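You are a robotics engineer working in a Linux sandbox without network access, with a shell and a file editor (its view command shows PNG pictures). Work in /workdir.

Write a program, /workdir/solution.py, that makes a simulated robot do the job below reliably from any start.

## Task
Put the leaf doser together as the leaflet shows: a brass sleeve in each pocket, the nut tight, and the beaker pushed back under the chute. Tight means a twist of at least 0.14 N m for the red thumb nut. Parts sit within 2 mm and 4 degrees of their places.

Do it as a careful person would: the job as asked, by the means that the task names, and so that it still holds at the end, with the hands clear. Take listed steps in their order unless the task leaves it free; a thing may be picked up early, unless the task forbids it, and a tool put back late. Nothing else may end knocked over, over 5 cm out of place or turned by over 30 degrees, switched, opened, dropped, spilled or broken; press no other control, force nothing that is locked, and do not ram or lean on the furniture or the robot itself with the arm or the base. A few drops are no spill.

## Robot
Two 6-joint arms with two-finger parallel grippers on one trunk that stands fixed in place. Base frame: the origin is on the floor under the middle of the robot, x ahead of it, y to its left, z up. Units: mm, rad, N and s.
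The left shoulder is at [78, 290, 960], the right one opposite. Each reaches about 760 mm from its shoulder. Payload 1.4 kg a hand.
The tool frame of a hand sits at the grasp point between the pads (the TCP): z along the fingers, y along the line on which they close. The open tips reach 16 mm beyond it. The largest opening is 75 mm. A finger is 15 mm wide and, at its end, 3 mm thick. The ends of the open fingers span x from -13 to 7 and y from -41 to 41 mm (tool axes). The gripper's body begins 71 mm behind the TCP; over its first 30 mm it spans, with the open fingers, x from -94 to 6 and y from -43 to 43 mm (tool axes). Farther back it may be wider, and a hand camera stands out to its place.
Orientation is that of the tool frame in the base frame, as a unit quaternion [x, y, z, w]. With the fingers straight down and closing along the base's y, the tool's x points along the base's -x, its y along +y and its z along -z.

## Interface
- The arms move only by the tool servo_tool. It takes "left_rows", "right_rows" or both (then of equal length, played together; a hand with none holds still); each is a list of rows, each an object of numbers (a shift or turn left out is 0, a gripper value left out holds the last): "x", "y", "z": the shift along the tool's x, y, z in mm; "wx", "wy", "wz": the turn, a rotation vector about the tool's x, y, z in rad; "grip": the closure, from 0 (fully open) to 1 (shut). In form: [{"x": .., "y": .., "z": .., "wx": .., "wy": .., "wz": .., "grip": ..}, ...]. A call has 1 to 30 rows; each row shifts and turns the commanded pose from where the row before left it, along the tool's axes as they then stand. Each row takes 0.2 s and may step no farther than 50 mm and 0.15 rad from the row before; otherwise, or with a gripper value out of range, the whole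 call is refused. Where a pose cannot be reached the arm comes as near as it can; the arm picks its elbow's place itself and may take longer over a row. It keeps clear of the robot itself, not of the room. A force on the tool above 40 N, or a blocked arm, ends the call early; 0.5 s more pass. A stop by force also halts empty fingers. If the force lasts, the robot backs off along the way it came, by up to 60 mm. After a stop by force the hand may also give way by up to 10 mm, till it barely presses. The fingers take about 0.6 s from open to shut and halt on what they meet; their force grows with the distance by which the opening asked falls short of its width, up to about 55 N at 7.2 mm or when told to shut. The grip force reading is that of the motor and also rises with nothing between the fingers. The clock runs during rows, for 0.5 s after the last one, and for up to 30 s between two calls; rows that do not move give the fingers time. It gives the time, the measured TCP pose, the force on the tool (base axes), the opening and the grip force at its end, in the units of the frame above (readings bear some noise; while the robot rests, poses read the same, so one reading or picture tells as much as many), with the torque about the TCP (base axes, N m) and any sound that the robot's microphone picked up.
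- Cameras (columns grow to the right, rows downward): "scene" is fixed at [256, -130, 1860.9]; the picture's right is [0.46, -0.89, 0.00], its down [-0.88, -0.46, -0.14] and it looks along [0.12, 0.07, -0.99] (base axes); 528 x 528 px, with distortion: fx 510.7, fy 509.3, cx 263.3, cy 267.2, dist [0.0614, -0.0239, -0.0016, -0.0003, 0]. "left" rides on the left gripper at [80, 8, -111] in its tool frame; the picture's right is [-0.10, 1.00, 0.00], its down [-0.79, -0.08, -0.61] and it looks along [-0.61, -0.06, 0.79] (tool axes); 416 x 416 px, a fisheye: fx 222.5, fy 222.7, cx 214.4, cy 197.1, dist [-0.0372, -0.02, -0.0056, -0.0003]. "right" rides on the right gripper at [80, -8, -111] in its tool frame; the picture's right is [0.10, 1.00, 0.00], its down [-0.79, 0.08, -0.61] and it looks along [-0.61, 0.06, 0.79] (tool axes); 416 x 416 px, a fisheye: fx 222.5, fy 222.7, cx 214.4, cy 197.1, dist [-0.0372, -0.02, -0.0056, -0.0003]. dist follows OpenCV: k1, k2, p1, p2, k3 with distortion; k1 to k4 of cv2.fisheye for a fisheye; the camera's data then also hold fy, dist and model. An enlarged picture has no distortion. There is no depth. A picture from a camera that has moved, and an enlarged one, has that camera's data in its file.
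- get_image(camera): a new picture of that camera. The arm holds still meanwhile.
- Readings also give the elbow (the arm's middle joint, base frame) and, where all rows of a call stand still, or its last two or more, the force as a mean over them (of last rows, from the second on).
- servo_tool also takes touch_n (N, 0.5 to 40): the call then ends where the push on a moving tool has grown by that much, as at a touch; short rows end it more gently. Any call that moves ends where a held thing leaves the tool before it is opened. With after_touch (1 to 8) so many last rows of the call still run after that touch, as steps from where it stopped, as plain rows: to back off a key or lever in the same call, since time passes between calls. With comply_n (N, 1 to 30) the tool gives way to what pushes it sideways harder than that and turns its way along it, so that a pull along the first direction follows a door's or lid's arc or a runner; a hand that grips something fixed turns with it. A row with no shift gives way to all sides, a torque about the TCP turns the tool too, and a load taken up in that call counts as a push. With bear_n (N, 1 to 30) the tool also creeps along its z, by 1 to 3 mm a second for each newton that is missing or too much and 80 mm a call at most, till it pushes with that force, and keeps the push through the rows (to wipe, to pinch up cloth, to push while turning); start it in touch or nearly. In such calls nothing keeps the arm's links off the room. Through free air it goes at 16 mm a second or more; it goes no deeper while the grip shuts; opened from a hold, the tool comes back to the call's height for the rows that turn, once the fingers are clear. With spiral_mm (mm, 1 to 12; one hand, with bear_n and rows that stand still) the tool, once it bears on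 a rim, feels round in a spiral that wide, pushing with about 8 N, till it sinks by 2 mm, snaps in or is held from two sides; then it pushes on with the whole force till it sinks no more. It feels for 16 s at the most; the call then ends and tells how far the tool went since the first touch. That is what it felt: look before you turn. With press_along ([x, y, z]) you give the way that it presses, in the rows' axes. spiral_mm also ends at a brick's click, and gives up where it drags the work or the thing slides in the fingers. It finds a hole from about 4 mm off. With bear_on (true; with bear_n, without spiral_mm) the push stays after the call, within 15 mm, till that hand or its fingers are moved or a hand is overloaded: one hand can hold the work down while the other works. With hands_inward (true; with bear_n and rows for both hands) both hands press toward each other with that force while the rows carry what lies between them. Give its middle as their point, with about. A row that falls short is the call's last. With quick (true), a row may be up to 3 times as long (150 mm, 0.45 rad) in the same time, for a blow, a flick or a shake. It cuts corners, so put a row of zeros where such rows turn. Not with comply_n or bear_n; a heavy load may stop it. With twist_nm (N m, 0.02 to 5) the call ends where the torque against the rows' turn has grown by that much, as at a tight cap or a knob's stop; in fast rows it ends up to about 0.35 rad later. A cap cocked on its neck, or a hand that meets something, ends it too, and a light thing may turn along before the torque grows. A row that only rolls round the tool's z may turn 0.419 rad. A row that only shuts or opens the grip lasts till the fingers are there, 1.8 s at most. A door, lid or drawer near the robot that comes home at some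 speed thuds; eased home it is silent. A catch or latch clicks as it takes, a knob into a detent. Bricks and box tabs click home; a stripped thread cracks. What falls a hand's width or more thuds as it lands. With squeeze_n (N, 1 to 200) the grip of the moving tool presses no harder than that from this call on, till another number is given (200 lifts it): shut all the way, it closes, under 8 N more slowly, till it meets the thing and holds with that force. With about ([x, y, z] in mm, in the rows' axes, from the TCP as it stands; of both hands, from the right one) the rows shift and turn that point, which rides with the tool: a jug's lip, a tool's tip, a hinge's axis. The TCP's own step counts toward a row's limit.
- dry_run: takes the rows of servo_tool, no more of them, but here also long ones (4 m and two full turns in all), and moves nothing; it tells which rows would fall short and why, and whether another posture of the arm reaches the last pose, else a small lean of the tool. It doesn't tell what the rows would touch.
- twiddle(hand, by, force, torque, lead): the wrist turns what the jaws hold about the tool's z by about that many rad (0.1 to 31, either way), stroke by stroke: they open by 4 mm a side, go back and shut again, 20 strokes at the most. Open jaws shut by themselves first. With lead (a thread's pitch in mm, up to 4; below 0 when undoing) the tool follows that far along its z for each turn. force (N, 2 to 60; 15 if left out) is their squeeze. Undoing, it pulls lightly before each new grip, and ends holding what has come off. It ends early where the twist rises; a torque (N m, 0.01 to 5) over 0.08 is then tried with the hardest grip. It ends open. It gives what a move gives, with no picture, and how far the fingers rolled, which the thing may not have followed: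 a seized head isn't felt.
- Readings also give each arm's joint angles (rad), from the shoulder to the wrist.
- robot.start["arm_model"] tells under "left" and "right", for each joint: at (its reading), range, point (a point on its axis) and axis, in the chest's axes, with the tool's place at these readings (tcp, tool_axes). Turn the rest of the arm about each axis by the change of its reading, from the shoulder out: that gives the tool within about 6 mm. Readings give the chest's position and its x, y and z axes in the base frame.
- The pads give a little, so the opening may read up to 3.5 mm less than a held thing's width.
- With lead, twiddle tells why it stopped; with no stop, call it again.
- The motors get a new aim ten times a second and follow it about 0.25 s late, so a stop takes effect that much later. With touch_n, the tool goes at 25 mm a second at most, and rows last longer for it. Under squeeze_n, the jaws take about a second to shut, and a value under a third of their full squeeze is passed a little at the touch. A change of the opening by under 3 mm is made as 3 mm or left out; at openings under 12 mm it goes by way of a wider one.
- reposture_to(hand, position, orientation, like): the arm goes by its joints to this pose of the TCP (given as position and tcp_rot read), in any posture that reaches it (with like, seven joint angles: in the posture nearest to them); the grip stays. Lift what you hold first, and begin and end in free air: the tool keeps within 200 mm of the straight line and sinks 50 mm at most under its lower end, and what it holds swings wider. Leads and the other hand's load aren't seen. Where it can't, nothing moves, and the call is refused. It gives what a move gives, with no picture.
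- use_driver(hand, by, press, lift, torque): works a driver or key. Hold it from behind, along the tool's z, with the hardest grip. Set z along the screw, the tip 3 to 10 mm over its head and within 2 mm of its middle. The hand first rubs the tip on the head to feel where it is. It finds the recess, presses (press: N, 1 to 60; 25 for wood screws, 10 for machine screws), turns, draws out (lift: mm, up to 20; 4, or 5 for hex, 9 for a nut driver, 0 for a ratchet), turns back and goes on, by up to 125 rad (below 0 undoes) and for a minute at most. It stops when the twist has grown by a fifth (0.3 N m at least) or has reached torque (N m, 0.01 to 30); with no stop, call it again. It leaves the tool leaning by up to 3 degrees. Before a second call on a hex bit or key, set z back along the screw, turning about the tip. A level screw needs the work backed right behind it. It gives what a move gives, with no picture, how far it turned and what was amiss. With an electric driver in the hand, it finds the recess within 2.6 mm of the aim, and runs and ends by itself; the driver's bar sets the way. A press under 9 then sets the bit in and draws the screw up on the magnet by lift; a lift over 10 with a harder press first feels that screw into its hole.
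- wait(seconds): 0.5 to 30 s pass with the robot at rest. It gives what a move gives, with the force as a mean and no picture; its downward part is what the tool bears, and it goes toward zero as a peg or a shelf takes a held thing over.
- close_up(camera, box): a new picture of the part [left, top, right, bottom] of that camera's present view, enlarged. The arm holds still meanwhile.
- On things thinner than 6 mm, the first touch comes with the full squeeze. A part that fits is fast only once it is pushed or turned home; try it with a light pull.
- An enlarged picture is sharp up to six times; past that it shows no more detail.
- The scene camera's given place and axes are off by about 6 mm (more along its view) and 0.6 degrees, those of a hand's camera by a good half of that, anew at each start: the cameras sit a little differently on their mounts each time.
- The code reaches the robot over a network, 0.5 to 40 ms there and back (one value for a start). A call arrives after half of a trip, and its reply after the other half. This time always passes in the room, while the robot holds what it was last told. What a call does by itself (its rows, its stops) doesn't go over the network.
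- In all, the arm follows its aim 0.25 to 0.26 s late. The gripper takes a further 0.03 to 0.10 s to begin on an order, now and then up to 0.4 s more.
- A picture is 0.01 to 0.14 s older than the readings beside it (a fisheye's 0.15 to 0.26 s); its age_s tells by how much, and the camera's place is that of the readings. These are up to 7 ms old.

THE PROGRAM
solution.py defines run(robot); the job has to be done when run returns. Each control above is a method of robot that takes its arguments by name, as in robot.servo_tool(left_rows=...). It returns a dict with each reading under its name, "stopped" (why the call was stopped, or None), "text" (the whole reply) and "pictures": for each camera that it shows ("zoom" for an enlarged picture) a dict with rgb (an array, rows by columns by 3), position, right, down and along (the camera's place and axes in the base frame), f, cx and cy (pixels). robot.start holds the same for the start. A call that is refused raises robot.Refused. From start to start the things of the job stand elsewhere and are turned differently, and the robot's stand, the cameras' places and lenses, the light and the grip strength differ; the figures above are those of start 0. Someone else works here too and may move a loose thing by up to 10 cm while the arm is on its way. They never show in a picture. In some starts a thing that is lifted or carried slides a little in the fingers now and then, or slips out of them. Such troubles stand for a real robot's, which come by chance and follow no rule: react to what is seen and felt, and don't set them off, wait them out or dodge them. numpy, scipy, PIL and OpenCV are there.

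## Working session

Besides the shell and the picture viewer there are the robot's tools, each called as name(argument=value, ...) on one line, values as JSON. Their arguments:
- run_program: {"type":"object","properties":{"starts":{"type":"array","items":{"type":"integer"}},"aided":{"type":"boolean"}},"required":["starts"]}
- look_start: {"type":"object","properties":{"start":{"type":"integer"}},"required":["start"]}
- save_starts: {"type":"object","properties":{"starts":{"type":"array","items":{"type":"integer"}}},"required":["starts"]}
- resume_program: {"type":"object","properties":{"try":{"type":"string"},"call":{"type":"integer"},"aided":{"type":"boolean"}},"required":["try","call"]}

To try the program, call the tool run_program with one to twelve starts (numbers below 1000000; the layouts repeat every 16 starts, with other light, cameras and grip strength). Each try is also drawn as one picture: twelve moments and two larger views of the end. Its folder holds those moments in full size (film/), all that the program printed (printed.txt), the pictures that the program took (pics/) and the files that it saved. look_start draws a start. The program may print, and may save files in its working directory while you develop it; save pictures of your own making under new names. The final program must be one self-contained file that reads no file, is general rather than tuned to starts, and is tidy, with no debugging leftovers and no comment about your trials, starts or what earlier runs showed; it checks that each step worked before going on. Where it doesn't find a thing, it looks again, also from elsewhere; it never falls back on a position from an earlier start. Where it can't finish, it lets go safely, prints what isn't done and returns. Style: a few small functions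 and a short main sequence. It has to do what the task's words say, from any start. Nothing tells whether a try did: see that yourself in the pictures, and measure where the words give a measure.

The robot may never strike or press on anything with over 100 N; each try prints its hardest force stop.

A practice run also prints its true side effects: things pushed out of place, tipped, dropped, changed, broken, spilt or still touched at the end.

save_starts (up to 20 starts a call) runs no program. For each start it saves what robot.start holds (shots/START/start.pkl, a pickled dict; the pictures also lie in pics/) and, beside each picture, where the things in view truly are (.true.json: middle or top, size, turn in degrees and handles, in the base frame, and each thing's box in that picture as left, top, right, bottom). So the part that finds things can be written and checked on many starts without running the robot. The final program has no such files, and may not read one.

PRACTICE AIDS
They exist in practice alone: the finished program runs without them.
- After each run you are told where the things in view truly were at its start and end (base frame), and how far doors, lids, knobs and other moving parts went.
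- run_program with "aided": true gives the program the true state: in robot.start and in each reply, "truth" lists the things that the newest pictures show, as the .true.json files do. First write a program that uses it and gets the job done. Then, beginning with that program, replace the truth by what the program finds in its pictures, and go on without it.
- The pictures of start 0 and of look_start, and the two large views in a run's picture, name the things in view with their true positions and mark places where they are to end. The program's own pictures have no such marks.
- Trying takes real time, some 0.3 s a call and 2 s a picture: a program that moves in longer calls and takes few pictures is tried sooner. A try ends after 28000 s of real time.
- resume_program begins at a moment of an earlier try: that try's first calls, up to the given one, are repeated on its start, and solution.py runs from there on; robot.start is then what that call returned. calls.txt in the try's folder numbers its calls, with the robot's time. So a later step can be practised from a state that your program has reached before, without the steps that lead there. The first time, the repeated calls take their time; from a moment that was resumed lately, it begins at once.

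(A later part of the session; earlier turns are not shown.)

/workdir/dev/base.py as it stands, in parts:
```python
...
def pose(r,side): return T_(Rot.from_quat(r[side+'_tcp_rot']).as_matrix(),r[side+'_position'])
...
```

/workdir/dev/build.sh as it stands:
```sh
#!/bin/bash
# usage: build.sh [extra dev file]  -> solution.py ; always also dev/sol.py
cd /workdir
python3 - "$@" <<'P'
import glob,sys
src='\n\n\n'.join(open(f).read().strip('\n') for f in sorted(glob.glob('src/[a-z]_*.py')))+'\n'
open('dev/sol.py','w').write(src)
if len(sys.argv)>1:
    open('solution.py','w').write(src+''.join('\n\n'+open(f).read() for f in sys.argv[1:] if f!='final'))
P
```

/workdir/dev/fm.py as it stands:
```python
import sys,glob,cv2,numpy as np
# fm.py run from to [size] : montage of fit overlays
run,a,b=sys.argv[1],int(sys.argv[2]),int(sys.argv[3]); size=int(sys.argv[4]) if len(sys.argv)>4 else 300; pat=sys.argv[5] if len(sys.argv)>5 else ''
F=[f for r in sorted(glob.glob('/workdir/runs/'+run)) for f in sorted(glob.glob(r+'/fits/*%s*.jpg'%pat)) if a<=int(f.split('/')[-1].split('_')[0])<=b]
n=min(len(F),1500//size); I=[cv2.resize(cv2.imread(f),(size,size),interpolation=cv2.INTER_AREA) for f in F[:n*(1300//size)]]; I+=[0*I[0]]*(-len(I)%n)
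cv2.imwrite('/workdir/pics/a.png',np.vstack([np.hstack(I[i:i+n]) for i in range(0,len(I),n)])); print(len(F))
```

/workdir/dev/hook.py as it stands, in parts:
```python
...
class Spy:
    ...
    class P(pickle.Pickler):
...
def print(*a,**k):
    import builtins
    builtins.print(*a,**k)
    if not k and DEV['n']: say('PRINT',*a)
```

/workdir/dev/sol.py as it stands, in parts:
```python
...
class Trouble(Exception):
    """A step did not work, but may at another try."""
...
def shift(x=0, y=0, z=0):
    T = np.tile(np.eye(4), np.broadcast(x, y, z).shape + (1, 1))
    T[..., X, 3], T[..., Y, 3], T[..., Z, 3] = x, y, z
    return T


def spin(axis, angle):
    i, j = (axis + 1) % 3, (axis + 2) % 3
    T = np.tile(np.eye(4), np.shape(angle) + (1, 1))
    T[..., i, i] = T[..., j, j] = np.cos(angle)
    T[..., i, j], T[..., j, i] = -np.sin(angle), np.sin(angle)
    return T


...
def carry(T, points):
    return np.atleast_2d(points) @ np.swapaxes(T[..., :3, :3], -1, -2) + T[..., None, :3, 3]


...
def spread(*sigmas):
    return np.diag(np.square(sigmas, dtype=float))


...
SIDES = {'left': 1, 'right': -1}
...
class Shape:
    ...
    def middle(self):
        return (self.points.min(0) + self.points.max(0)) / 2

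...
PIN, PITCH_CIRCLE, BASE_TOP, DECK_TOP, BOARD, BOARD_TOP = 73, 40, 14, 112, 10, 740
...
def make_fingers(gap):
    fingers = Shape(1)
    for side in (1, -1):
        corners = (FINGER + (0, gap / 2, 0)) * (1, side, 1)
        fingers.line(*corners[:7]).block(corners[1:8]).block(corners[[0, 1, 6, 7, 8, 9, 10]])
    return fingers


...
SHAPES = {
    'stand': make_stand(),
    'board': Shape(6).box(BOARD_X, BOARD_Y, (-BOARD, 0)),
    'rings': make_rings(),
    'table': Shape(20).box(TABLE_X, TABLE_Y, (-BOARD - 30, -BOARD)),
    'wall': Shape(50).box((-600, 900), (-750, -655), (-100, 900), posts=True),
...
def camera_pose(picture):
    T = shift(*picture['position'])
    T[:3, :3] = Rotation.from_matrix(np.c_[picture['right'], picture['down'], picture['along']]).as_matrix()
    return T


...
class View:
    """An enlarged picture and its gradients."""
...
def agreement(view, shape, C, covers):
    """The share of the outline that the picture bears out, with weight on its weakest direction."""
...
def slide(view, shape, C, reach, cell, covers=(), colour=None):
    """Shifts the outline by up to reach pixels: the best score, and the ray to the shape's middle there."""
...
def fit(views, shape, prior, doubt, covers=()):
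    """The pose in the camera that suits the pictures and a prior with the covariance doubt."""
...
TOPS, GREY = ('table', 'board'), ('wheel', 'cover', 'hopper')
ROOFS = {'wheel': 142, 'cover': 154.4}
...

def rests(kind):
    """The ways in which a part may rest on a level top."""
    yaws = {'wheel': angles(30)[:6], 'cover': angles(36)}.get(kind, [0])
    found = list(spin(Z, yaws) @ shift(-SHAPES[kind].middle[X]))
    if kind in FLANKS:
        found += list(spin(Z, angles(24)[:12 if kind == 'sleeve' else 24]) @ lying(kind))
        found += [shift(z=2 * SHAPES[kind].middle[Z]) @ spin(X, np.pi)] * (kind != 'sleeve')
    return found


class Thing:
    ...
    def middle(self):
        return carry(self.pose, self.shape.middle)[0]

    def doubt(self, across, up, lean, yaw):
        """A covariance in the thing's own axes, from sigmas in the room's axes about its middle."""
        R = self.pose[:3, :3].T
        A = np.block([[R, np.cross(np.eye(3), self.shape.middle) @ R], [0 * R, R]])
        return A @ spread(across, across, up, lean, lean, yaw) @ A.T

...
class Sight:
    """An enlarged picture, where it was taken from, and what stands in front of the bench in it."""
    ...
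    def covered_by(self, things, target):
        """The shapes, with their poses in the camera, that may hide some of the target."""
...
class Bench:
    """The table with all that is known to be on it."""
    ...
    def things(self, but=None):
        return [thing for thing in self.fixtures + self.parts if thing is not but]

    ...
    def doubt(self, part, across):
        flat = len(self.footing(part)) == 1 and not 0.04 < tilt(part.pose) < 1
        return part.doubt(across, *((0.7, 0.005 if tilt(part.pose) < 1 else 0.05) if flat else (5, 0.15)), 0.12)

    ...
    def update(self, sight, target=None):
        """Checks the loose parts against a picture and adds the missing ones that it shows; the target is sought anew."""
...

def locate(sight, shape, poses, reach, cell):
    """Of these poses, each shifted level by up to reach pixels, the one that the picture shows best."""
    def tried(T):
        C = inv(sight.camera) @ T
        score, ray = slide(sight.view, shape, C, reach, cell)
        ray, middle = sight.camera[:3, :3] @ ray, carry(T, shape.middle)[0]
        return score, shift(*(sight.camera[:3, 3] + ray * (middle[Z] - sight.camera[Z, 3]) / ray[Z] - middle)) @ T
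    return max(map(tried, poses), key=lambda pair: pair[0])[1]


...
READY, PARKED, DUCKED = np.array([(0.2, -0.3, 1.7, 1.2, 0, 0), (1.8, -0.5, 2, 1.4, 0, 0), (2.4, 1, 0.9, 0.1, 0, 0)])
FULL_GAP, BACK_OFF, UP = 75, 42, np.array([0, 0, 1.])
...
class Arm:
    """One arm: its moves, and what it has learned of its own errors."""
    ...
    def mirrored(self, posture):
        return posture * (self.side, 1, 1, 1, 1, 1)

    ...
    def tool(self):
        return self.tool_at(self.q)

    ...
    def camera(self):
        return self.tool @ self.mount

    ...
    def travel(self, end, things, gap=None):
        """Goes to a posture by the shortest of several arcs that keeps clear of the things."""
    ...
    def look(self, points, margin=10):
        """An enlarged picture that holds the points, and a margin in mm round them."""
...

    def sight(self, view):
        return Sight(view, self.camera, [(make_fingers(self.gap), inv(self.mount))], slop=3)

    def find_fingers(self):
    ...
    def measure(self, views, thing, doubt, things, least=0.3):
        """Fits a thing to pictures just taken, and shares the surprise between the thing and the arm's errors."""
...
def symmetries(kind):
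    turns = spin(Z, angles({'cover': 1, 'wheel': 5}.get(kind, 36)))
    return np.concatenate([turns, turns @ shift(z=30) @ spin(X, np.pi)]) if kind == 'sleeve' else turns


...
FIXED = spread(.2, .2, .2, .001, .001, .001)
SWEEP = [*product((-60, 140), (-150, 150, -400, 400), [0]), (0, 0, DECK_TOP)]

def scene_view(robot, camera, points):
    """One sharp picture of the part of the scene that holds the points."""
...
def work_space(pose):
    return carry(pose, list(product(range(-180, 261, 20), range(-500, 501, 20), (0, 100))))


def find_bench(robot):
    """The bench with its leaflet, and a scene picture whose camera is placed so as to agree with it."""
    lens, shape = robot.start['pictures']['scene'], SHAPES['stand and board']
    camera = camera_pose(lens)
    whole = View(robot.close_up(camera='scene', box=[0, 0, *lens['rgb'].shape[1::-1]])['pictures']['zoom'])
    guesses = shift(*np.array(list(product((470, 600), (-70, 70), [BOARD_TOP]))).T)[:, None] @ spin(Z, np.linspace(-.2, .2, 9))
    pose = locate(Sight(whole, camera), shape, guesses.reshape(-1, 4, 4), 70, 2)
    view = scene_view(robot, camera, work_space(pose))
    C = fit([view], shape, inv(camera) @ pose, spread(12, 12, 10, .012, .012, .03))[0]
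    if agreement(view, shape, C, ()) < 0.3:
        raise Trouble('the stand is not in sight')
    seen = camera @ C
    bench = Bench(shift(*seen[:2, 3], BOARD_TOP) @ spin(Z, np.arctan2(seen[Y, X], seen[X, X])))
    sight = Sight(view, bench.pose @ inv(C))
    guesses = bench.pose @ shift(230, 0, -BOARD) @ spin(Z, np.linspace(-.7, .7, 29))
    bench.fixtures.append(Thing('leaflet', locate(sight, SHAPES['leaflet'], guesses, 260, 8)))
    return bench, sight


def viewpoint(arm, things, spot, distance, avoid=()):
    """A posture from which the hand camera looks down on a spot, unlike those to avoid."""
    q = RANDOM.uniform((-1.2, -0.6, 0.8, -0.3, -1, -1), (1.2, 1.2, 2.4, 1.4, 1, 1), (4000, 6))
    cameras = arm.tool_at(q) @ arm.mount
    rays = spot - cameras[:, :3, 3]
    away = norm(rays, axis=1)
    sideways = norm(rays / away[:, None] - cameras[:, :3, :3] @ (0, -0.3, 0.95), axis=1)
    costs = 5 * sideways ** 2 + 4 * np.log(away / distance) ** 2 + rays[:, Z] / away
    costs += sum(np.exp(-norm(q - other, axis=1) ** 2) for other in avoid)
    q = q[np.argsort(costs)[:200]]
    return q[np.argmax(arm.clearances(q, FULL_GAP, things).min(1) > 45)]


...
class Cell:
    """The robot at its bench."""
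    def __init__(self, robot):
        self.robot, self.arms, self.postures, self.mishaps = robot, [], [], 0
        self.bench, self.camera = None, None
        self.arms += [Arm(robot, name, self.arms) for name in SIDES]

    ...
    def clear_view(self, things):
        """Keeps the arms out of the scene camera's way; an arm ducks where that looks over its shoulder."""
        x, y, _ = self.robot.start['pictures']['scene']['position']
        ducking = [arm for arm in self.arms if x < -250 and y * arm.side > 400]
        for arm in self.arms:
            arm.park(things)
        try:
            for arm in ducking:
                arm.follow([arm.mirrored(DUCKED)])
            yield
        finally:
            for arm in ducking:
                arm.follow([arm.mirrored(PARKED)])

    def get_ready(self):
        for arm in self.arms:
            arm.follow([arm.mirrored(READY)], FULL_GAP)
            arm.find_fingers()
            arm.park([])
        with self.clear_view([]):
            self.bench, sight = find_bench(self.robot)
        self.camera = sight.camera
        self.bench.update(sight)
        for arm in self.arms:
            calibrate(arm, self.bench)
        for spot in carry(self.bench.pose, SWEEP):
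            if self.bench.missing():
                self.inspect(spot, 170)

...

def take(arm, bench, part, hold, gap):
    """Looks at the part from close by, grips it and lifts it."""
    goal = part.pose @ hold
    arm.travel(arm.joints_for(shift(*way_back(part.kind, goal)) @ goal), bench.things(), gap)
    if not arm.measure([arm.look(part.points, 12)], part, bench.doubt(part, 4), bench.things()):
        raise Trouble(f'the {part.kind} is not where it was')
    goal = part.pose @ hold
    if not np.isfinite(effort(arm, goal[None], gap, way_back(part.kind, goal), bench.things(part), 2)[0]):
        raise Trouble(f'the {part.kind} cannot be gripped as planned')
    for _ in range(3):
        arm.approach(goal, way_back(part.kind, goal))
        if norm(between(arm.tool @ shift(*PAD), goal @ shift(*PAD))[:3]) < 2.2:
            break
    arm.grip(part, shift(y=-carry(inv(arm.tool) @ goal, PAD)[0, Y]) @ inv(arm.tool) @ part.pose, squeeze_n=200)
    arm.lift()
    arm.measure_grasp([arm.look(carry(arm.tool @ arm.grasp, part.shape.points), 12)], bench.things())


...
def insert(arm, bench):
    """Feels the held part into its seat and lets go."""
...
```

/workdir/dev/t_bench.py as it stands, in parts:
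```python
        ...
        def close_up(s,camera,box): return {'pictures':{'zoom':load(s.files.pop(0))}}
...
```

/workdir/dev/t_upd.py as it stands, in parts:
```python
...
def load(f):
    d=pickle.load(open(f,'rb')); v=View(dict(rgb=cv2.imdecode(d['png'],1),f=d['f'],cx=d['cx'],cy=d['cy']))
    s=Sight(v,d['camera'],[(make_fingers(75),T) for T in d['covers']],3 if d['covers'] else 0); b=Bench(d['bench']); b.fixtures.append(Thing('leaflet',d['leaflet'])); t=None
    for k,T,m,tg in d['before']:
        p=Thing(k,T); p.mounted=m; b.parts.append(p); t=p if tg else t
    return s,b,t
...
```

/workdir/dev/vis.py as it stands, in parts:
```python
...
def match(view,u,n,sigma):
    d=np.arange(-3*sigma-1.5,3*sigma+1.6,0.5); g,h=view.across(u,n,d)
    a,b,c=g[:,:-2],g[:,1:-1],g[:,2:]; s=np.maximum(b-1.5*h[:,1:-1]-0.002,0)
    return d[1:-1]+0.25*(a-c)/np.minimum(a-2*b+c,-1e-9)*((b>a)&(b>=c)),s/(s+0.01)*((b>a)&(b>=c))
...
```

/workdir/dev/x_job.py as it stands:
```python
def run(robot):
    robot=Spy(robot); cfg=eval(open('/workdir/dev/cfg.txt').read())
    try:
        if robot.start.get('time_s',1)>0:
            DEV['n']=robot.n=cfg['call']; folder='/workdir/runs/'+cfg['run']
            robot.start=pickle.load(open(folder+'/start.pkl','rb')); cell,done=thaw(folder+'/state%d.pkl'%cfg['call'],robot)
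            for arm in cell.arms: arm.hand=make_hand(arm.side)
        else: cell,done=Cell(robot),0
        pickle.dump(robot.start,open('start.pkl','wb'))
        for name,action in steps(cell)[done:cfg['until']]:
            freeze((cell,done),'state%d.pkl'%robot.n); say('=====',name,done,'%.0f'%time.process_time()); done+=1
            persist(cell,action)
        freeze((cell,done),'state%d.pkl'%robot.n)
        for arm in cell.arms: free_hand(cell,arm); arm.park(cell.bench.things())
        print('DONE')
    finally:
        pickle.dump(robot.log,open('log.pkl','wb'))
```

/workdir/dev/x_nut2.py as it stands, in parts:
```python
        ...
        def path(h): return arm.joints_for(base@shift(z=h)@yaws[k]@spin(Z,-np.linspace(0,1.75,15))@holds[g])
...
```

View /workdir/pics/a.png

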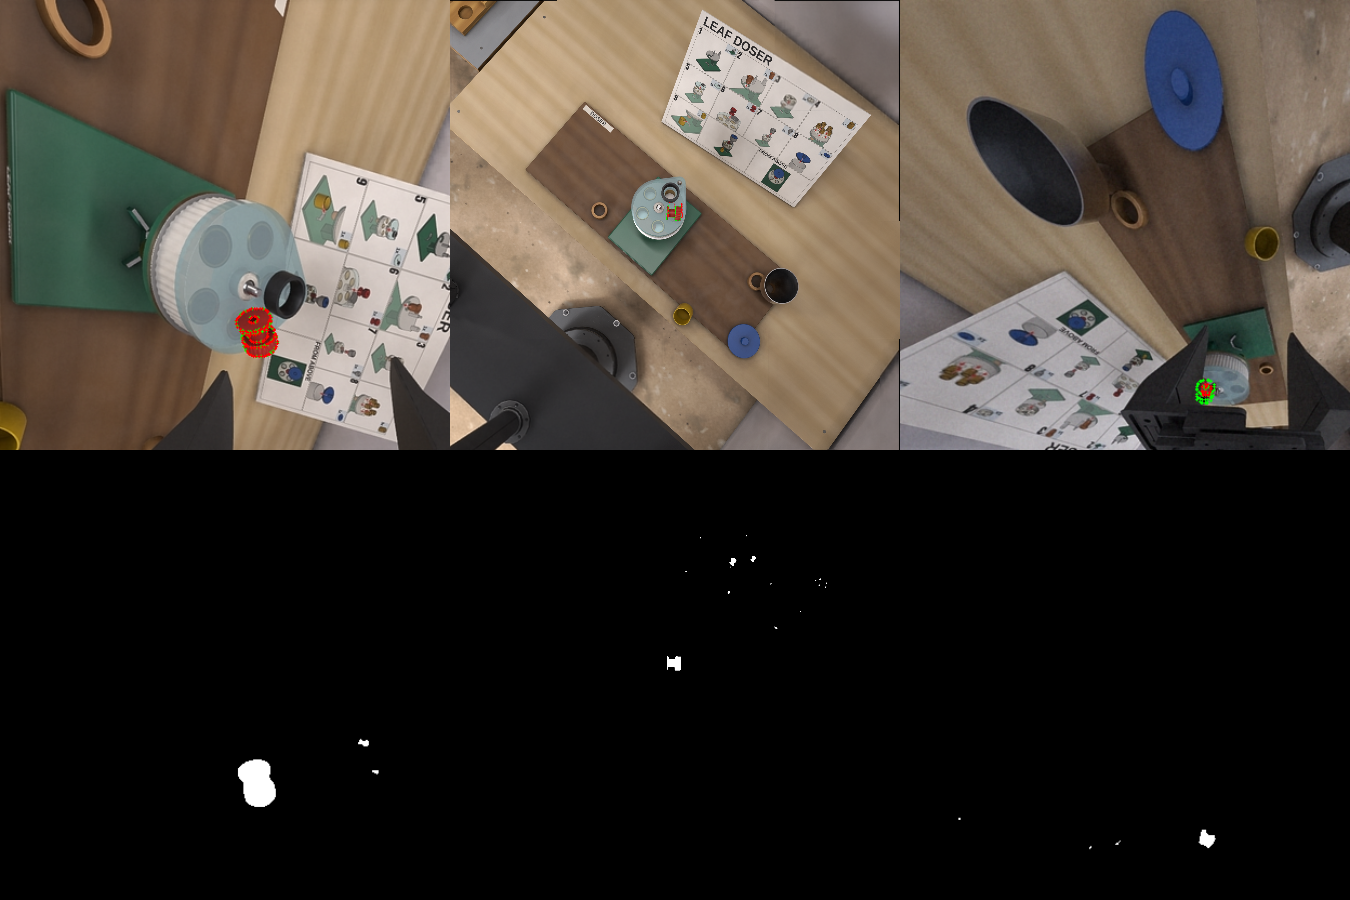

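```bash
cd /workdir && export OMP_NUM_THREADS=1 && python3 - <<'P'
import sys; sys.path.insert(0,'dev'); from ed import sub
sub('d',"(kind in GREY or not thing.mounted or thing.kind not in ROOFS)","(kind in GREY or not thing.mounted or thing.kind in (kind, 'chute'))")
P
dev/build.sh; cat > dev/t_flip.py <<'P'
import sys,glob,pickle,re
__name__='x'; exec(open('/workdir/dev/t_upd.py').read())
for run in sorted(glob.glob('/workdir/runs/0[23]*')):
    for l in open(run+'/log.txt') if glob.glob(run+'/log.txt') else ():
        m=re.match(r' *(\d+) update \S+ (nut|chute) .*-> .*\2 \[[^\]]*\] tilt (\d+)',l)
        if m and 60<int(m[3])<120:
            f=glob.glob(run+'/fits/%03d_*update.pkl'%int(m[1]))
            if not f: continue
            s,b,t=load(f[0]); b.update(s,t); J=sorted(b.judged[m[2]],key=lambda p:-p[0]); fl=[sc for sc,p in J if p.pose[:3,2]@J[0][1].pose[:3,2]<-.5]
            out='%s %s %s update %.2f flipped %.2f'%(run[14:],m[1],m[2],J[0][0],max(fl+[0]))
            for g in sorted(glob.glob(run+'/fits/*_%s.pkl'%m[2])):
                n=int(g.split('/')[-1].split('_')[0])
                if int(m[1])<n<int(m[1])+14:
                    d=pickle.load(open(g,'rb')); V=[View(dict(rgb=cv2.imdecode(v['jpg'],1),f=v['f'],cx=v['cx'],cy=v['cy'])) for v in d['views']]
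                    sh=SHAPES[m[2]]; cov=[(make_fingers(d['gap']) if k=='fingers' else SHAPES[k],T) for k,T in d['covers']]
                    F=d['C']@shift(z=2*sh.middle[Z])@spin(X,np.pi); C=fit(V,sh,F,spread(2,2,2,.05,.05,.05),cov)[0]
                    out+=' | %s %.2f vs %.2f'%('held' if 'held' in g else 'take',agreement(V[0],sh,d['C'],cov),agreement(V[0],sh,C,cov))
            print(out)
P
python3 dev/t_flip.py
```

```text
025_start39 36 chute update 0.48 flipped 0.28 | take 0.62 vs 0.17 | held 0.64 vs 0.17 | held 0.79 vs 0.22
025_start39 221 nut update 0.48 flipped 0.17 | take 0.51 vs 0.33 | held 0.35 vs 0.36 | held 0.35 vs 0.28 | held 0.36 vs 0.35
025_start9 48 chute update 0.50 flipped 0.31 | take 0.64 vs 0.15 | held 0.04 vs 0.07
025_start9 65 chute update 0.46 flipped 0.28 | take 0.54 vs 0.26 | held 0.51 vs 0.28
025_start9 84 chute update 0.51 flipped 0.20 | take 0.60 vs 0.24 | held 0.58 vs 0.28 | held 0.57 vs 0.31
025_start9 405 nut update 0.49 flipped 0.30 | take 0.36 vs 0.18 | held 0.41 vs 0.26
025_start9 420 nut update 0.57 flipped 0.23 | take 0.47 vs 0.26 | held 0.08 vs 0.08
025_start9 432 nut update 0.43 flipped 0.18 | take 0.46 vs 0.26 | held 0.13 vs 0.11
025_start9 445 nut update 0.50 flipped 0.23 | take 0.45 vs 0.25 | held 0.10 vs 0.06
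025_start9 457 nut update 0.51 flipped 0.27 | take 0.49 vs 0.38 | held 0.15 vs 0.19
025_start9 469 nut update 0.46 flipped 0.27 | take 0.51 vs 0.39 | held 0.14 vs 0.14
025_start9 481 nut update 0.52 flipped 0.30 | take 0.51 vs 0.37 | held 0.19 vs 0.20
028_start39 80 nut update 0.54 flipped 0.27 | take 0.44 vs 0.24 | held 0.46 vs 0.24
030_start57 36 chute update 0.51 flipped 0.32 | take 0.53 vs 0.25 | held 0.57 vs 0.27
030_start58 266 nut update 0.61 flipped 0.58
030_start58 287 nut update 0.51 flipped 0.47
030_start58 290 nut update 0.38 flipped 0.34
030_start58 293 nut update 0.50 flipped 0.25
030_start58 342 nut update 0.38 flipped 0.27
030_start58 345 nut update 0.54 flipped 0.50
030_start58 366 nut update 0.60 flipped 0.54
030_start58 387 nut update 0.58 flipped 0.53
030_start58 390 nut update 0.58 flipped 0.57
030_start58 393 nut update 0.54 flipped 0.51
030_start60 39 chute update 0.47 flipped 0.33 | take 0.54 vs 0.20 | held 0.52 vs 0.18
030_start60 68 chute update 0.44 flipped 0.27 | take 0.67 vs 0.13 | held 0.69 vs 0.13 | held 0.78 vs 0.16 | held 0.80 vs 0.18
031_start70 208 nut update 0.39 flipped 0.18 | take 0.42 vs 0.27 | held 0.43 vs 0.30 | held 0.43 vs 0.30
031_start74 293 nut update 0.38 flipped 0.30
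031_start74 308 nut update 0.52 flipped 0.40 | take 0.48 vs 0.32 | held 0.51 vs 0.55
031_start74 321 nut update 0.50 flipped 0.28 | take 0.50 vs 0.23 | held 0.51 vs 0.21 | held 0.51 vs 0.21
031_start78 40 chute update 0.47 flipped 0.27 | take 0.59 vs 0.28 | held 0.58 vs 0.19
```

```bash
cd /workdir && export OMP_NUM_THREADS=1 && python3 - <<'P'
import sys; sys.path.insert(0,'dev'); from ed import sub
sub('d','''def locate(sight, shape, poses, reach, cell):
    """Of these poses, each shifted level by up to reach pixels, the one that the picture shows best."""
    def tried(T):
        C = inv(sight.camera) @ T
        score, ray = slide(sight.view, shape, C, reach, cell)
''','''def locate(sight, shape, poses):
    """Of these poses, each shifted level by up to 150 mm, the one that the picture shows best."""
    scale = sight.view.f / norm(poses[:, :3, 3].mean(0) - sight.camera[:3, 3])

    def tried(T):
        C = inv(sight.camera) @ T
        score, ray = slide(sight.view, shape, C, 150 * scale, max(2, round(4.5 * scale)))
''')
s=open('src/g_cell.py').read(); i=s.index('def find_bench'); j=s.index('def viewpoint')
s=s[:i]+'''def find_bench(wide, sharper):
    """The bench with its leaflet, from a wide sight and a sharper view of the work space; also that view, with its
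    camera placed so as to agree with the bench."""
    shape, corners = SHAPES['stand and board'], np.array(list(product((-65, 65), (-70, 70), [0])))
    guesses = shift(*(AHEAD + corners).T)[:, None] @ spin(Z, np.linspace(-.2, .2, 9))
    pose = locate(wide, shape, guesses.reshape(-1, 4, 4))
    view = sharper(work_space(pose))
    C = fit([view], shape, inv(wide.camera) @ pose, spread(12, 12, 10, .012, .012, .03) + wide.doubt, wide.covers)[0]
    if agreement(view, shape, C, wide.covers) < 0.3:
        raise Trouble('the stand is not in sight')
    seen = wide.camera @ C
    bench = Bench(shift(*seen[:2, 3], BOARD_TOP) @ spin(Z, np.arctan2(seen[Y, X], seen[X, X])))
    sight = Sight(view, bench.pose @ inv(C), wide.covers)
    guesses = bench.pose @ shift(230, 0, -BOARD) @ spin(Z, np.linspace(-.7, .7, 29))
    bench.fixtures.append(Thing('leaflet', locate(sight, SHAPES['leaflet'], guesses)))
    return bench, sight


'''+s[j:]
open('src/g_cell.py','w').write(s)
sub('g',"""SWEEP = [""","""AHEAD = np.array([535, 0, BOARD_TOP])
SWEEP = [""")
sub('g',"""        self.bench, self.camera = None, None
""","""        self.bench, self.camera = None, camera_pose(robot.start['pictures']['scene'])
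""")
sub('g',"""        x, y, _ = self.robot.start['pictures']['scene']['position']
        ducking = [arm for arm in self.arms if x < -250 and y * arm.side > 400]
""","""        ducking = [arm for arm in self.arms if self.camera[X, 3] < -250 and self.camera[Y, 3] * arm.side > 400]
""")
sub('g',"""    def get_ready(self):
""","""    def bench_from_afar(self):
        with self.clear_view([]):
            size = self.robot.start['pictures']['scene']['rgb'].shape[1::-1]
            whole = View(self.robot.close_up(camera='scene', box=[0, 0, *size])['pictures']['zoom'])
            self.bench, sight = find_bench(Sight(whole, self.camera), lambda points: scene_view(self.robot, self.camera, points))
        self.camera = sight.camera
        return sight

    def bench_from_hand(self, arm):
        self.postures.append(viewpoint(arm, [], AHEAD, 560, self.postures))
        arm.travel(self.postures[-1], [])
        wide = arm.sight(arm.look(AHEAD, 400), slop=12)
        self.bench, sight = find_bench(wide, lambda points: wide.view)
        return sight

    def get_ready(self):
        \"\"\"Finds the bench, with a hand camera if the scene camera has failed, and all that is on it.\"\"\"
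""")
sub('g',"""        with self.clear_view([]):
            self.bench, sight = find_bench(self.robot)
        self.camera = sight.camera
        self.bench.update(sight)
""","""        sight = self.bench_from_hand(self.arms[self.mishaps % 2]) if self.mishaps % 3 else self.bench_from_afar()
        self.bench.update(sight)
""")
sub('e',"""    def sight(self, view):
        return Sight(view, self.camera, [(make_fingers(self.gap), inv(self.mount))], slop=3)
""","""    def sight(self, view, slop=3):
        return Sight(view, self.camera, [(make_fingers(self.gap), inv(self.mount))], slop)
""")
sub('d',"""def rests(kind):""","""def end_for_end(kind):
    return shift(z=2 * SHAPES[kind].middle[Z]) @ spin(X, np.pi)


def rests(kind):""")
sub('d',"[shift(z=2 * SHAPES[kind].middle[Z]) @ spin(X, np.pi)] * (kind != 'sleeve')","[end_for_end(kind)] * (kind != 'sleeve')")
sub('f',"turns @ shift(z=30) @ spin(X, np.pi)]","turns @ end_for_end(kind)]")
sub('h','''def take(arm, bench, part, hold, gap):''','''def is_reversed(sight, bench, part):
    """Whether the part, turned end for end, suits the picture better."""
    C, covers = inv(sight.camera) @ part.pose, sight.covered_by(bench.things(), part)
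    other = fit([sight.view], part.shape, C @ end_for_end(part.kind), spread(2, 2, 2, .05, .05, .05), covers)[0]
    return agreement(sight.view, part.shape, other, covers) > agreement(sight.view, part.shape, C, covers) + 0.03


def take(arm, bench, part, hold, gap):''')
sub('h',"""    if not arm.measure([arm.look(part.points, 12)], part, bench.doubt(part, 4), bench.things()):
        raise Trouble(f'the {part.kind} is not where it was')
""","""    view = arm.look(part.points, 12)
    if not arm.measure([view], part, bench.doubt(part, 4), bench.things()):
        raise Trouble(f'the {part.kind} is not where it was')
    if part.kind == 'nut' and abs(part.pose[Z, Z]) < 0.5 and is_reversed(arm.sight(view), bench, part):
        raise Trouble('the nut lies the other way round')
""")
P
dev/build.sh; python3 - <<'P'
exec(open('/workdir/dev/sol.py').read()); np.set_printoptions(precision=2,suppress=True,linewidth=200)
import pickle
class R: start=pickle.load(open('/workdir/runs/031_start74/start.pkl','rb'))
for n in SIDES:
    a=Arm(R,n,[]); P=[]
    for _ in range(4):
        P.append(viewpoint(a,[],AHEAD,560,P)); a.q=P[-1]; print(n,P[-1],'tool',a.tool[:3,3].round(),'cam',a.camera[:3,3].round(),'lowest',(carry(a.tool,a.hand[:,:3])[:,2]-a.hand[:,3]).min().round())
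P
```

```text
left [-0.94  0.45  1.09  1.33  0.56  0.34] tool [ 373.   41. 1052.] cam [ 290.  105. 1141.] lowest 1036.0
left [ 0.23 -0.18  2.02  1.2  -0.81 -0.99] tool [ 305.  207. 1048.] cam [ 235.  228. 1164.] lowest 1026.0
left [ 0.13  0.48  1.16  1.38 -0.76 -0.53] tool [ 450.  220. 1054.] cam [ 358.  259. 1147.] lowest 1041.0
left [ 0.05 -0.35  1.71  1.22 -0.47  0.87] tool [ 320.  269. 1099.] cam [ 240.  375. 1133.] lowest 1082.0
right [0.55 0.22 1.22 1.28 0.04 0.47] tool [ 365.  -83. 1075.] cam [ 256. -122. 1147.] lowest 1057.0
right [ 0.54 -0.08  1.58  1.23  0.02 -0.63] tool [ 332. -164. 1066.] cam [ 276. -262. 1144.] lowest 1048.0
right [ 0.22 -0.4   2.21  0.76  0.37  1.  ] tool [ 299. -149. 1010.] cam [ 187. -156. 1089.] lowest 995.0
right [-0.49  0.38  1.97  1.13  0.93 -0.57] tool [ 323. -305.  906.] cam [ 223. -387.  952.] lowest 893.0
```

```bash
cd /workdir && export OMP_NUM_THREADS=1 && python3 - <<'P'
import sys; sys.path.insert(0,'dev'); from ed import sub
sub('g',"""        self.postures.append(viewpoint(arm, [], AHEAD, 560, self.postures))
        arm.travel(self.postures[-1], [])
""","""        headroom = [Thing('table', shift(*AHEAD + 200 * UP))]
        self.postures.append(viewpoint(arm, headroom, AHEAD, 560, self.postures))
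        arm.travel(self.postures[-1], headroom)
""")
P
cp dev/x_job.py dev/x_job_hand.py; cat >> dev/x_job_hand.py <<'P'
_afar=Cell.bench_from_afar
def _forced(self):
    if norm(self.camera[:3,3]-(287,-331,1791))<3 and not self.mishaps: raise Trouble('forced: hand fallback')
    return _afar(self)
Cell.bench_from_afar=_forced
P
dev/build.sh dev/hook.py dev/x_job_hand.py; python3 -m pyflakes solution.py 2>/dev/null | head; python3 - <<'P'
import pickle,glob,json,numpy as np
from PIL import Image
exec(open('/workdir/dev/sol.py').read()); np.set_printoptions(precision=1,suppress=True)
def load(f): j=json.load(open(f[:-3]+'json')); j['rgb']=np.array(Image.open(f).convert('RGB')); return j
for run in ('031_start74','031_start64','030_start55','031_start72'):
    d='/workdir/runs/'+run
    class R:
        start=pickle.load(open(d+'/start.pkl','rb')); files=sorted(glob.glob(d+'/pics/*_zoom.png'))[2:]
        def close_up(s,camera,box): return {'pictures':{'zoom':load(s.files.pop(0))}}
    r=R(); c=Cell(r)
    for a in c.arms: a.q=a.mirrored(PARKED); a.follow=lambda *a:None
    try: c.bench_from_afar(); print(run,c.bench.pose[:3,3],c.bench.fixtures[-1].pose[:3,3])
    except Trouble as e: print(run,e)
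P
```

```text
031_start74 [621.6 -52.4 740. ] [ 827.8 -195.   730. ]
031_start64 [469.1 -20.6 740. ] [722.4  -4.6 730. ]
030_start55 [518.4 -70.6 740. ] [744.1 -67.3 730. ]
031_start72 the stand is not in sight
```

run_program(starts=[72,905,919,900,901,81,90,91])

```text
start 72: the program ran to its end; ended at 1158 s after 445 calls; force stops 0; side effects: none; picture: runs/033_start72/film.png
truly, at the start (base frame, mm): copper chute middle [352.0, 77.0, 759.0], turned -1.0 degrees; dosing wheel middle [529.0, 111.0, 761.0], turned 78.0 degrees; brass dosing sleeve middle [311.0, 136.0, 744.0], turned -92.0 degrees; brass dosing sleeve middle [464.0, 241.0, 755.0], turned -150.0 degrees; brass dosing sleeve middle [393.0, 359.0, 745.0], turned 158.0 degrees; brass dosing sleeve middle [428.0, 329.0, 745.0], turned -2.0 degrees; brass dosing sleeve middle [506.0, 336.0, 745.0], turned -46.0 degrees; wheel cover middle [540.0, -251.0, 754.0], turned 156.0 degrees; steel hopper middle [518.0, -415.0, 797.0], turned 166.0 degrees; hopper lid middle [341.0, -407.0, 754.0], turned 64.0 degrees; catch beaker middle [371.0, -260.0, 761.0], turned -90.0 degrees; red thumb nut middle [380.0, -194.0, 756.0], turned -128.0 degrees; doser stand middle [455.0, -60.0, 824.0], turned -90.0 degrees; doser board middle [465.0, -60.0, 745.0], turned -90.0 degrees
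truly, at the end (base frame, mm): copper chute middle [427.0, -60.0, 832.0], turned -61.0 degrees; dosing wheel middle [467.0, -60.0, 873.0], turned 54.0 degrees; brass dosing sleeve middle [480.0, -97.0, 867.0], turned -147.0 degrees; brass dosing sleeve middle [480.0, -21.0, 867.0], turned -178.0 degrees; brass dosing sleeve middle [436.0, -36.0, 867.0], turned 151.0 degrees; brass dosing sleeve middle [507.0, -60.0, 867.0], turned -90.0 degrees; brass dosing sleeve middle [435.0, -83.0, 867.0], turned -100.0 degrees; wheel cover middle [480.0, -59.0, 896.0], turned -91.0 degrees; steel hopper middle [507.0, -59.0, 952.0], turned -142.0 degrees; hopper lid middle [507.0, -58.0, 1017.0], turned 52.0 degrees; catch beaker middle [428.0, -60.0, 775.0], turned -144.0 degrees; red thumb nut middle [467.0, -60.0, 911.0], turned -168.0 degrees
DONE

start 905: the program ran to its end; ended at 1341 s after 503 calls; force stops 0; side effects: none; picture: runs/033_start905/film.png
truly, at the start (base frame, mm): copper chute middle [356.0, 135.0, 744.0], turned -89.0 degrees; dosing wheel middle [616.0, 136.0, 761.0], turned 132.0 degrees; brass dosing sleeve middle [457.0, 146.0, 755.0], turned 141.0 degrees; brass dosing sleeve middle [577.0, 261.0, 755.0], turned -89.0 degrees; brass dosing sleeve middle [416.0, 296.0, 755.0], turned 164.0 degrees; brass dosing sleeve middle [542.0, 340.0, 744.0], turned 4.0 degrees; brass dosing sleeve middle [486.0, 322.0, 745.0], turned 63.0 degrees; wheel cover middle [547.0, -232.0, 754.0], turned -98.0 degrees; steel hopper middle [550.0, -383.0, 797.0], turned 14.0 degrees; hopper lid middle [441.0, -403.0, 754.0], turned -169.0 degrees; catch beaker middle [421.0, -260.0, 761.0], turned -90.0 degrees; red thumb nut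 middle [425.0, -185.0, 756.0], turned -90.0 degrees
truly, at the end (base frame, mm): copper chute middle [478.0, -59.0, 832.0], turned 98.0 degrees; dosing wheel middle [518.0, -59.0, 873.0], turned 125.0 degrees; brass dosing sleeve middle [530.0, -21.0, 867.0], turned 134.0 degrees; brass dosing sleeve middle [486.0, -36.0, 867.0], turned 151.0 degrees; wheel cover middle [530.0, -59.0, 896.0], turned -91.0 degrees; steel hopper middle [558.0, -59.0, 952.0], turned 57.0 degrees; hopper lid middle [559.0, -58.0, 1017.0], turned -91.0 degrees; catch beaker middle [478.0, -60.0, 775.0], turned -135.0 degrees; red thumb nut middle [517.0, -60.0, 911.0], turned -49.0 degrees
DONE

start 919: the program ran to its end; ended at 1446 s after 532 calls; force stops 0; side effects: none; picture: runs/033_start919/film.png
truly, at the start (base frame, mm): copper chute middle [350.0, 50.0, 744.0], turned 82.0 degrees; dosing wheel middle [550.0, 140.0, 761.0], turned -90.0 degrees; brass dosing sleeve middle [355.0, 161.0, 745.0], turned 86.0 degrees; brass dosing sleeve middle [431.0, 339.0, 745.0], turned -62.0 degrees; brass dosing sleeve middle [445.0, 221.0, 755.0], turned -135.0 degrees; brass dosing sleeve middle [522.0, 277.0, 755.0], turned -38.0 degrees; brass dosing sleeve middle [629.0, 241.0, 755.0], turned 156.0 degrees; wheel cover middle [595.0, -227.0, 754.0], turned 176.0 degrees; steel hopper middle [616.0, -377.0, 797.0], turned -61.0 degrees; hopper lid middle [410.0, -380.0, 754.0], turned -111.0 degrees; catch beaker middle [407.0, -276.0, 761.0], turned -31.0 degrees; red thumb nut middle [351.0, -154.0, 745.0], turned 86.0 degrees; doser stand middle [505.0, -60.0, 824.0], turned -90.0 degrees; doser board middle [515.0, -60.0, 745.0], turned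 -90.0 degrees
truly, at the end (base frame, mm): copper chute middle [477.0, -59.0, 832.0], turned -7.0 degrees; dosing wheel middle [518.0, -59.0, 873.0], turned -89.0 degrees; brass dosing sleeve middle [557.0, -59.0, 867.0], turned 76.0 degrees; brass dosing sleeve middle [486.0, -37.0, 867.0], turned -148.0 degrees; brass dosing sleeve middle [530.0, -21.0, 867.0], turned -126.0 degrees; brass dosing sleeve middle [486.0, -84.0, 867.0], turned -52.0 degrees; brass dosing sleeve middle [531.0, -97.0, 867.0], turned 103.0 degrees; wheel cover middle [530.0, -59.0, 896.0], turned -91.0 degrees; steel hopper middle [558.0, -58.0, 952.0], turned -23.0 degrees; hopper lid middle [558.0, -58.0, 1017.0], turned -121.0 degrees; catch beaker middle [478.0, -60.0, 775.0], turned -71.0 degrees; red thumb nut middle [517.0, -60.0, 911.0], turned 13.0 degrees
the chute is not where it was
the arm fell short
the nut does not go in
DONE

start 900: the program ran to its end; ended at 1252 s after 473 calls; force stops 0; side effects: none; picture: runs/033_start900/film.png
truly, at the start (base frame, mm): copper chute middle [410.0, 254.0, 759.0], turned -33.0 degrees; dosing wheel middle [550.0, 240.0, 761.0], turned -90.0 degrees; brass dosing sleeve middle [356.0, 310.0, 744.0], turned -81.0 degrees; brass dosing sleeve middle [555.0, 426.0, 745.0], turned -146.0 degrees; brass dosing sleeve middle [628.0, 333.0, 755.0], turned -137.0 degrees; brass dosing sleeve middle [668.0, 410.0, 744.0], turned 118.0 degrees; brass dosing sleeve middle [426.0, 385.0, 755.0], turned 114.0 degrees; wheel cover middle [547.0, -132.0, 754.0], turned -98.0 degrees; steel hopper middle [574.0, -291.0, 797.0], turned -149.0 degrees; hopper lid middle [399.0, -328.0, 753.0], turned -28.0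 degrees; catch beaker middle [404.0, -190.0, 761.0], turned -118.0 degrees; red thumb nut middle [416.0, -102.0, 756.0], turned 97.0 degrees; doser stand middle [505.0, 40.0, 824.0], turned -90.0 degrees; doser board middle [515.0, 40.0, 745.0], turned -90.0 degrees
truly, at the end (base frame, mm): copper chute middle [478.0, 40.0, 832.0], turned -13.0 degrees; dosing wheel middle [518.0, 40.0, 873.0], turned -90.0 degrees; brass dosing sleeve middle [558.0, 41.0, 867.0], turned -165.0 degrees; brass dosing sleeve middle [531.0, 78.0, 867.0], turned -175.0 degrees; brass dosing sleeve middle [485.0, 63.0, 867.0], turned 12.0 degrees; wheel cover middle [530.0, 41.0, 896.0], turned -91.0 degrees; steel hopper middle [557.0, 40.0, 952.0], turned -119.0 degrees; hopper lid middle [556.0, 41.0, 1017.0], turned 73.0 degrees; catch beaker middle [478.0, 41.0, 775.0], turned -180.0 degrees; red thumb nut middle [517.0, 40.0, 911.0], turned 117.0 degrees
DONE

start 901: the program ran to its end; ended at 1436 s after 518 calls; force stops 0; side effects: none; picture: runs/033_start901/film.png
truly, at the start (base frame, mm): copper chute middle [490.0, 75.0, 759.0], turned -90.0 degrees; dosing wheel middle [600.0, 140.0, 761.0], turned -90.0 degrees; brass dosing sleeve middle [412.0, 76.0, 744.0], turned -93.0 degrees; brass dosing sleeve middle [461.0, 206.0, 755.0], turned 67.0 degrees; brass dosing sleeve middle [512.0, 248.0, 755.0], turned 111.0 degrees; brass dosing sleeve middle [571.0, 321.0, 745.0], turned 37.0 degrees; brass dosing sleeve middle [721.0, 269.0, 744.0], turned -84.0 degrees; wheel cover middle [597.0, -232.0, 754.0], turned -98.0 degrees; steel hopper middle [633.0, -399.0, 797.0], turned -5.0 degrees; hopper lid middle [478.0, -425.0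, 753.0], turned 120.0 degrees; catch beaker middle [434.0, -287.0, 758.0], turned 27.0 degrees; red thumb nut middle [475.0, -185.0, 756.0], turned -90.0 degrees; doser stand middle [555.0, -60.0, 824.0], turned -90.0 degrees; doser board middle [565.0, -60.0, 745.0], turned -90.0 degrees
truly, at the end (base frame, mm): copper chute middle [528.0, -60.0, 832.0], turned -85.0 degrees; dosing wheel middle [568.0, -60.0, 873.0], turned -161.0 degrees; brass dosing sleeve middle [580.0, -98.0, 867.0], turned 93.0 degrees; brass dosing sleeve middle [580.0, -21.0, 867.0], turned 52.0 degrees; brass dosing sleeve middle [536.0, -36.0, 867.0], turned 97.0 degrees; brass dosing sleeve middle [608.0, -60.0, 867.0], turned 156.0 degrees; wheel cover middle [579.0, -59.0, 896.0], turned -91.0 degrees; steel hopper middle [606.0, -60.0, 952.0], turned 27.0 degrees; hopper lid middle [606.0, -59.0, 1017.0], turned 170.0 degrees; catch beaker middle [529.0, -60.0, 775.0], turned 76.0 degrees; red thumb nut middle [568.0, -60.0, 911.0], turned -87.0 degrees
forced: hand fallback
the sleeve is not where it was
the beaker is not where it was
DONE

start 81: the program ran to its end; ended at 1181 s after 460 calls; force stops 0; side effects: none; picture: runs/033_start81/film.png
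truly, at the start (base frame, mm): copper chute middle [390.0, 175.0, 759.0], turned -90.0 degrees; dosing wheel middle [526.0, 259.0, 761.0], turned 164.0 degrees; brass dosing sleeve middle [311.0, 253.0, 744.0], turned -95.0 degrees; brass dosing sleeve middle [442.0, 446.0, 745.0], turned 89.0 degrees; brass dosing sleeve middle [569.0, 419.0, 745.0], turned -108.0 degrees; brass dosing sleeve middle [445.0, 382.0, 755.0], turned -27.0 degrees; brass dosing sleeve middle [504.0, 433.0, 745.0], turned 152.0 degrees; wheel cover middle [497.0, -132.0, 754.0], turned -98.0 degrees; steel hopper middle [478.0, -370.0, 765.0], turned 109.0 degrees; hopper lid middle [382.0, -326.0, 753.0], turned 100.0 degrees; catch beaker middle [330.0, -176.0, 757.0], turned 128.0 degrees; red thumb nut middle [375.0, -85.0, 756.0], turned -90.0 degrees; doser stand middle [455.0, 40.0, 824.0], turned -90.0 degrees; doser board middle [465.0, 40.0, 745.0], turned -90.0 degrees
truly, at the end (base frame, mm): copper chute middle [427.0, 39.0, 832.0], turned -50.0 degrees; dosing wheel middle [467.0, 40.0, 873.0], turned 126.0 degrees; brass dosing sleeve middle [480.0, 1.0, 867.0], turned -117.0 degrees; brass dosing sleeve middle [435.0, 63.0, 867.0], turned 55.0 degrees; brass dosing sleeve middle [507.0, 39.0, 867.0], turned -138.0 degrees; brass dosing sleeve middle [480.0, 77.0, 867.0], turned -104.0 degrees; brass dosing sleeve middle [436.0, 16.0, 867.0], turned 88.0 degrees; wheel cover middle [480.0, 41.0, 896.0], turned -91.0 degrees; steel hopper middle [506.0, 41.0, 952.0], turned -180.0 degrees; hopper lid middle [506.0, 41.0, 1017.0], turned -170.0 degrees; catch beaker middle [428.0, 39.0, 775.0], turned -155.0 degrees; red thumb nut middle [467.0, 40.0, 911.0], turned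 -80.0 degrees
DONE

start 90: the program crashed; ended at 1515 s after 574 calls; force stops 0; side effects: none; picture: runs/033_start90/film.png
truly, at the start (base frame, mm): copper chute middle [500.0, 113.0, 759.0], turned 172.0 degrees; dosing wheel middle [691.0, 175.0, 761.0], turned -51.0 degrees; brass dosing sleeve middle [511.0, 174.0, 755.0], turned 148.0 degrees; brass dosing sleeve middle [542.0, 224.0, 755.0], turned -7.0 degrees; brass dosing sleeve middle [618.0, 346.0, 745.0], turned 142.0 degrees; brass dosing sleeve middle [525.0, 356.0, 745.0], turned 64.0 degrees; brass dosing sleeve middle [549.0, 275.0, 755.0], turned -94.0 degrees; wheel cover middle [647.0, -231.0, 754.0], turned -98.0 degrees; steel hopper middle [665.0, -350.0, 797.0], turned -90.0 degrees; hopper lid middle [511.0, -403.0, 754.0], turned 68.0 degrees; catch beaker middle [521.0, -260.0, 761.0], turned -90.0 degrees; red thumb nut middle [764.0, -360.0, 745.0], turned -82.0 degrees; doser stand middle [605.0, -60.0, 824.0], turned -90.0 degrees
truly, at the end (base frame, mm): copper chute middle [577.0, -60.0, 832.0], turned 141.0 degrees; dosing wheel middle [618.0, -60.0, 873.0], turned -91.0 degrees; brass dosing sleeve middle [586.0, -36.0, 867.0], turned 140.0 degrees; brass dosing sleeve middle [631.0, -22.0, 867.0], turned -66.0 degrees; brass dosing sleeve middle [585.0, -83.0, 867.0], turned 48.0 degrees; brass dosing sleeve middle [658.0, -61.0, 867.0], turned -115.0 degrees; wheel cover middle [630.0, -61.0, 896.0], turned -89.0 degrees; steel hopper middle [587.0, 200.0, 772.0], turned -73.0 degrees; hopper lid middle [511.0, -403.0, 754.0], turned 68.0 degrees; catch beaker middle [521.0, -260.0, 761.0], turned -90.0 degrees; red thumb nut middle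 [764.0, -360.0, 745.0], turned -82.0 degrees; leaf doser leaflet middle [914.0, -195.0, 863.0], turned -81.0 degrees; doser stand middle [605.0, -60.0, 824.0], turned -90.0 degrees; doser board middle [615.0, -60.0, 745.0], turned -90.0 degrees
stopped in row 8 (right hand): the held thing left the tool; the commanded pose is now the measured one
no way to grip the nut
no way to grip the nut
no way to grip the nut
no way to grip the nut
no way to grip the nut
no way to grip the nut
no way to grip the nut
no way to grip the nut
no way to grip the nut
no way to grip the nut
Traceback (most recent call last):
  File "solution.py", line 1739, in run
    persist(cell,action)
    ~~~~~~~^^^^^^^^^^^^^
  File "solution.py", line 1614, in persist
    raise Hopeless('that went wrong too often')
<run_path>.Hopeless: that went wrong too often

start 91: the program ran to its end; ended at 1319 s after 496 calls; force stops 0; side effects: none; picture: runs/033_start91/film.png
truly, at the start (base frame, mm): copper chute middle [403.0, 160.0, 759.0], turned 18.0 degrees; dosing wheel middle [577.0, 225.0, 761.0], turned 70.0 degrees; brass dosing sleeve middle [430.0, 240.0, 755.0], turned -90.0 degrees; brass dosing sleeve middle [470.0, 293.0, 755.0], turned -87.0 degrees; brass dosing sleeve middle [454.0, 433.0, 744.0], turned 175.0 degrees; brass dosing sleeve middle [664.0, 416.0, 745.0], turned 124.0 degrees; brass dosing sleeve middle [508.0, 354.0, 755.0], turned 19.0 degrees; wheel cover middle [568.0, -131.0, 754.0], turned -8.0 degrees; steel hopper middle [689.0, -297.0, 762.0], turned -102.0 degrees; hopper lid middle [385.0, -254.0, 752.0], turned -116.0 degrees; catch beaker middle [421.0, -160.0, 761.0], turned -90.0 degrees; red thumb nut middle [524.0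, -260.0, 756.0], turned 49.0 degrees; doser stand middle [505.0, 40.0, 824.0], turned -90.0 degrees; doser board middle [515.0, 40.0, 745.0], turned -90.0 degrees
truly, at the end (base frame, mm): copper chute middle [478.0, 40.0, 832.0], turned 50.0 degrees; dosing wheel middle [518.0, 40.0, 873.0], turned 54.0 degrees; brass dosing sleeve middle [486.0, 64.0, 867.0], turned -96.0 degrees; brass dosing sleeve middle [485.0, 17.0, 867.0], turned -113.0 degrees; brass dosing sleeve middle [530.0, 2.0, 867.0], turned 133.0 degrees; brass dosing sleeve middle [558.0, 40.0, 867.0], turned -178.0 degrees; wheel cover middle [530.0, 39.0, 896.0], turned -89.0 degrees; steel hopper middle [557.0, 39.0, 952.0], turned -42.0 degrees; hopper lid middle [558.0, 39.0, 1017.0], turned -26.0 degrees; catch beaker middle [478.0, 39.0, 775.0], turned -143.0 degrees; red thumb nut middle [517.0, 40.0, 911.0], turned 49.0 degrees
DONE
```

```bash
cd /workdir; grep -v ' fit ' runs/033_start90/log.txt | grep -v ' app ' | sed -n '/put the nut/,$p' | cut -c1-190 | head -30; python3 dev/fm.py 033_start90 0 999 480 update >/dev/null; python3 - <<'P'
import glob,cv2,numpy as np
F=sorted(glob.glob('/workdir/runs/033_start90/fits/*update.jpg')); print([f.split('/')[-1][:3] for f in F])
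I=[cv2.resize(cv2.imread(f),(700,700),interpolation=cv2.INTER_AREA) for f in (F[0],F[-1])]
cv2.imwrite('/workdir/pics/a.png',np.hstack(I))
P
```

```text
249 ===== put the nut in place 9 187
251 update 2s nut [ 753. -358.  745.] tilt 89 az 8 ->  missing ['nut']
266 update 2s None -> nut [ 753. -358.  745.] tilt 90 az 8 0.55 missing []
286 update 0s nut [ 753. -358.  745.] tilt 90 az 8 ->  missing ['nut']
288 update 1s None ->  missing ['nut']
293 update 0s None ->  missing ['nut']
297 update 1s None ->  missing ['nut']
300 update 4s None ->  missing ['nut']
304 update 0s None ->  missing ['nut']
309 update 0s None ->  missing ['nut']
313 update 0s None ->  missing ['nut']
316 update 0s None ->  missing ['nut']
320 update 0s None ->  missing ['nut']
335 update 3s None -> nut [ 753. -358.  745.] tilt 90 az 8 0.56 missing []
355 update 3s nut [ 753. -358.  745.] tilt 90 az 8 -> nut [ 748. -360.  746.] tilt 88 az -170 0.49 missing []
355 PRINT no way to grip the nut
358 update 0s nut [ 748. -360.  746.] tilt 88 az -170 ->  missing ['nut']
372 update 2s None -> nut [ 753. -358.  745.] tilt 90 az 8 0.55 missing []
393 update 1s nut [ 753. -358.  745.] tilt 90 az 8 ->  missing ['nut']
395 update 2s None -> nut [ 752. -360.  745.] tilt 89 az 12 0.38 missing []
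397 update 2s nut [ 752. -360.  745.] tilt 89 az 12 -> nut [ 753. -360.  745.] tilt 90 az 9 0.46 missing []
397 PRINT no way to grip the nut
400 update 0s nut [ 753. -360.  745.] tilt 90 az 9 ->  missing ['nut']
414 update 3s None -> nut [ 753. -358.  745.] tilt 90 az 8 0.55 missing []
434 update 1s nut [ 753. -358.  745.] tilt 90 az 8 -> nut [ 754. -355.  745.] tilt 90 az 9 0.48 missing []
434 plan hopper right pitch 42 gap 25.0 stage hopper [575. 203. 773.] tilt 71 az -105 12s
442 taken 4.2 [ 4.2 -2.7 -3.2  1.3 -0.8  1.1]
445 SET [1.6 2.4 4.3]
449 update 3s nut [ 754. -355.  745.] tilt 90 az 9 -> nut [ 756. -361.  745.] tilt 90 az 7 0.61 missing []
449 PRINT no way to grip the nut
['019', '038', '066', '086', '107', '127', '150', '170', '184', '207', '218', '232', '251', '266', '286', '288', '293', '297', '300', '304', '309', '313', '316', '320', '335', '355', '358', '372', '393', '395', '397', '400', '414', '434', '449', '452', '468', '489', '492', '507', '528', '531', '547', '568', '571', '574']
```

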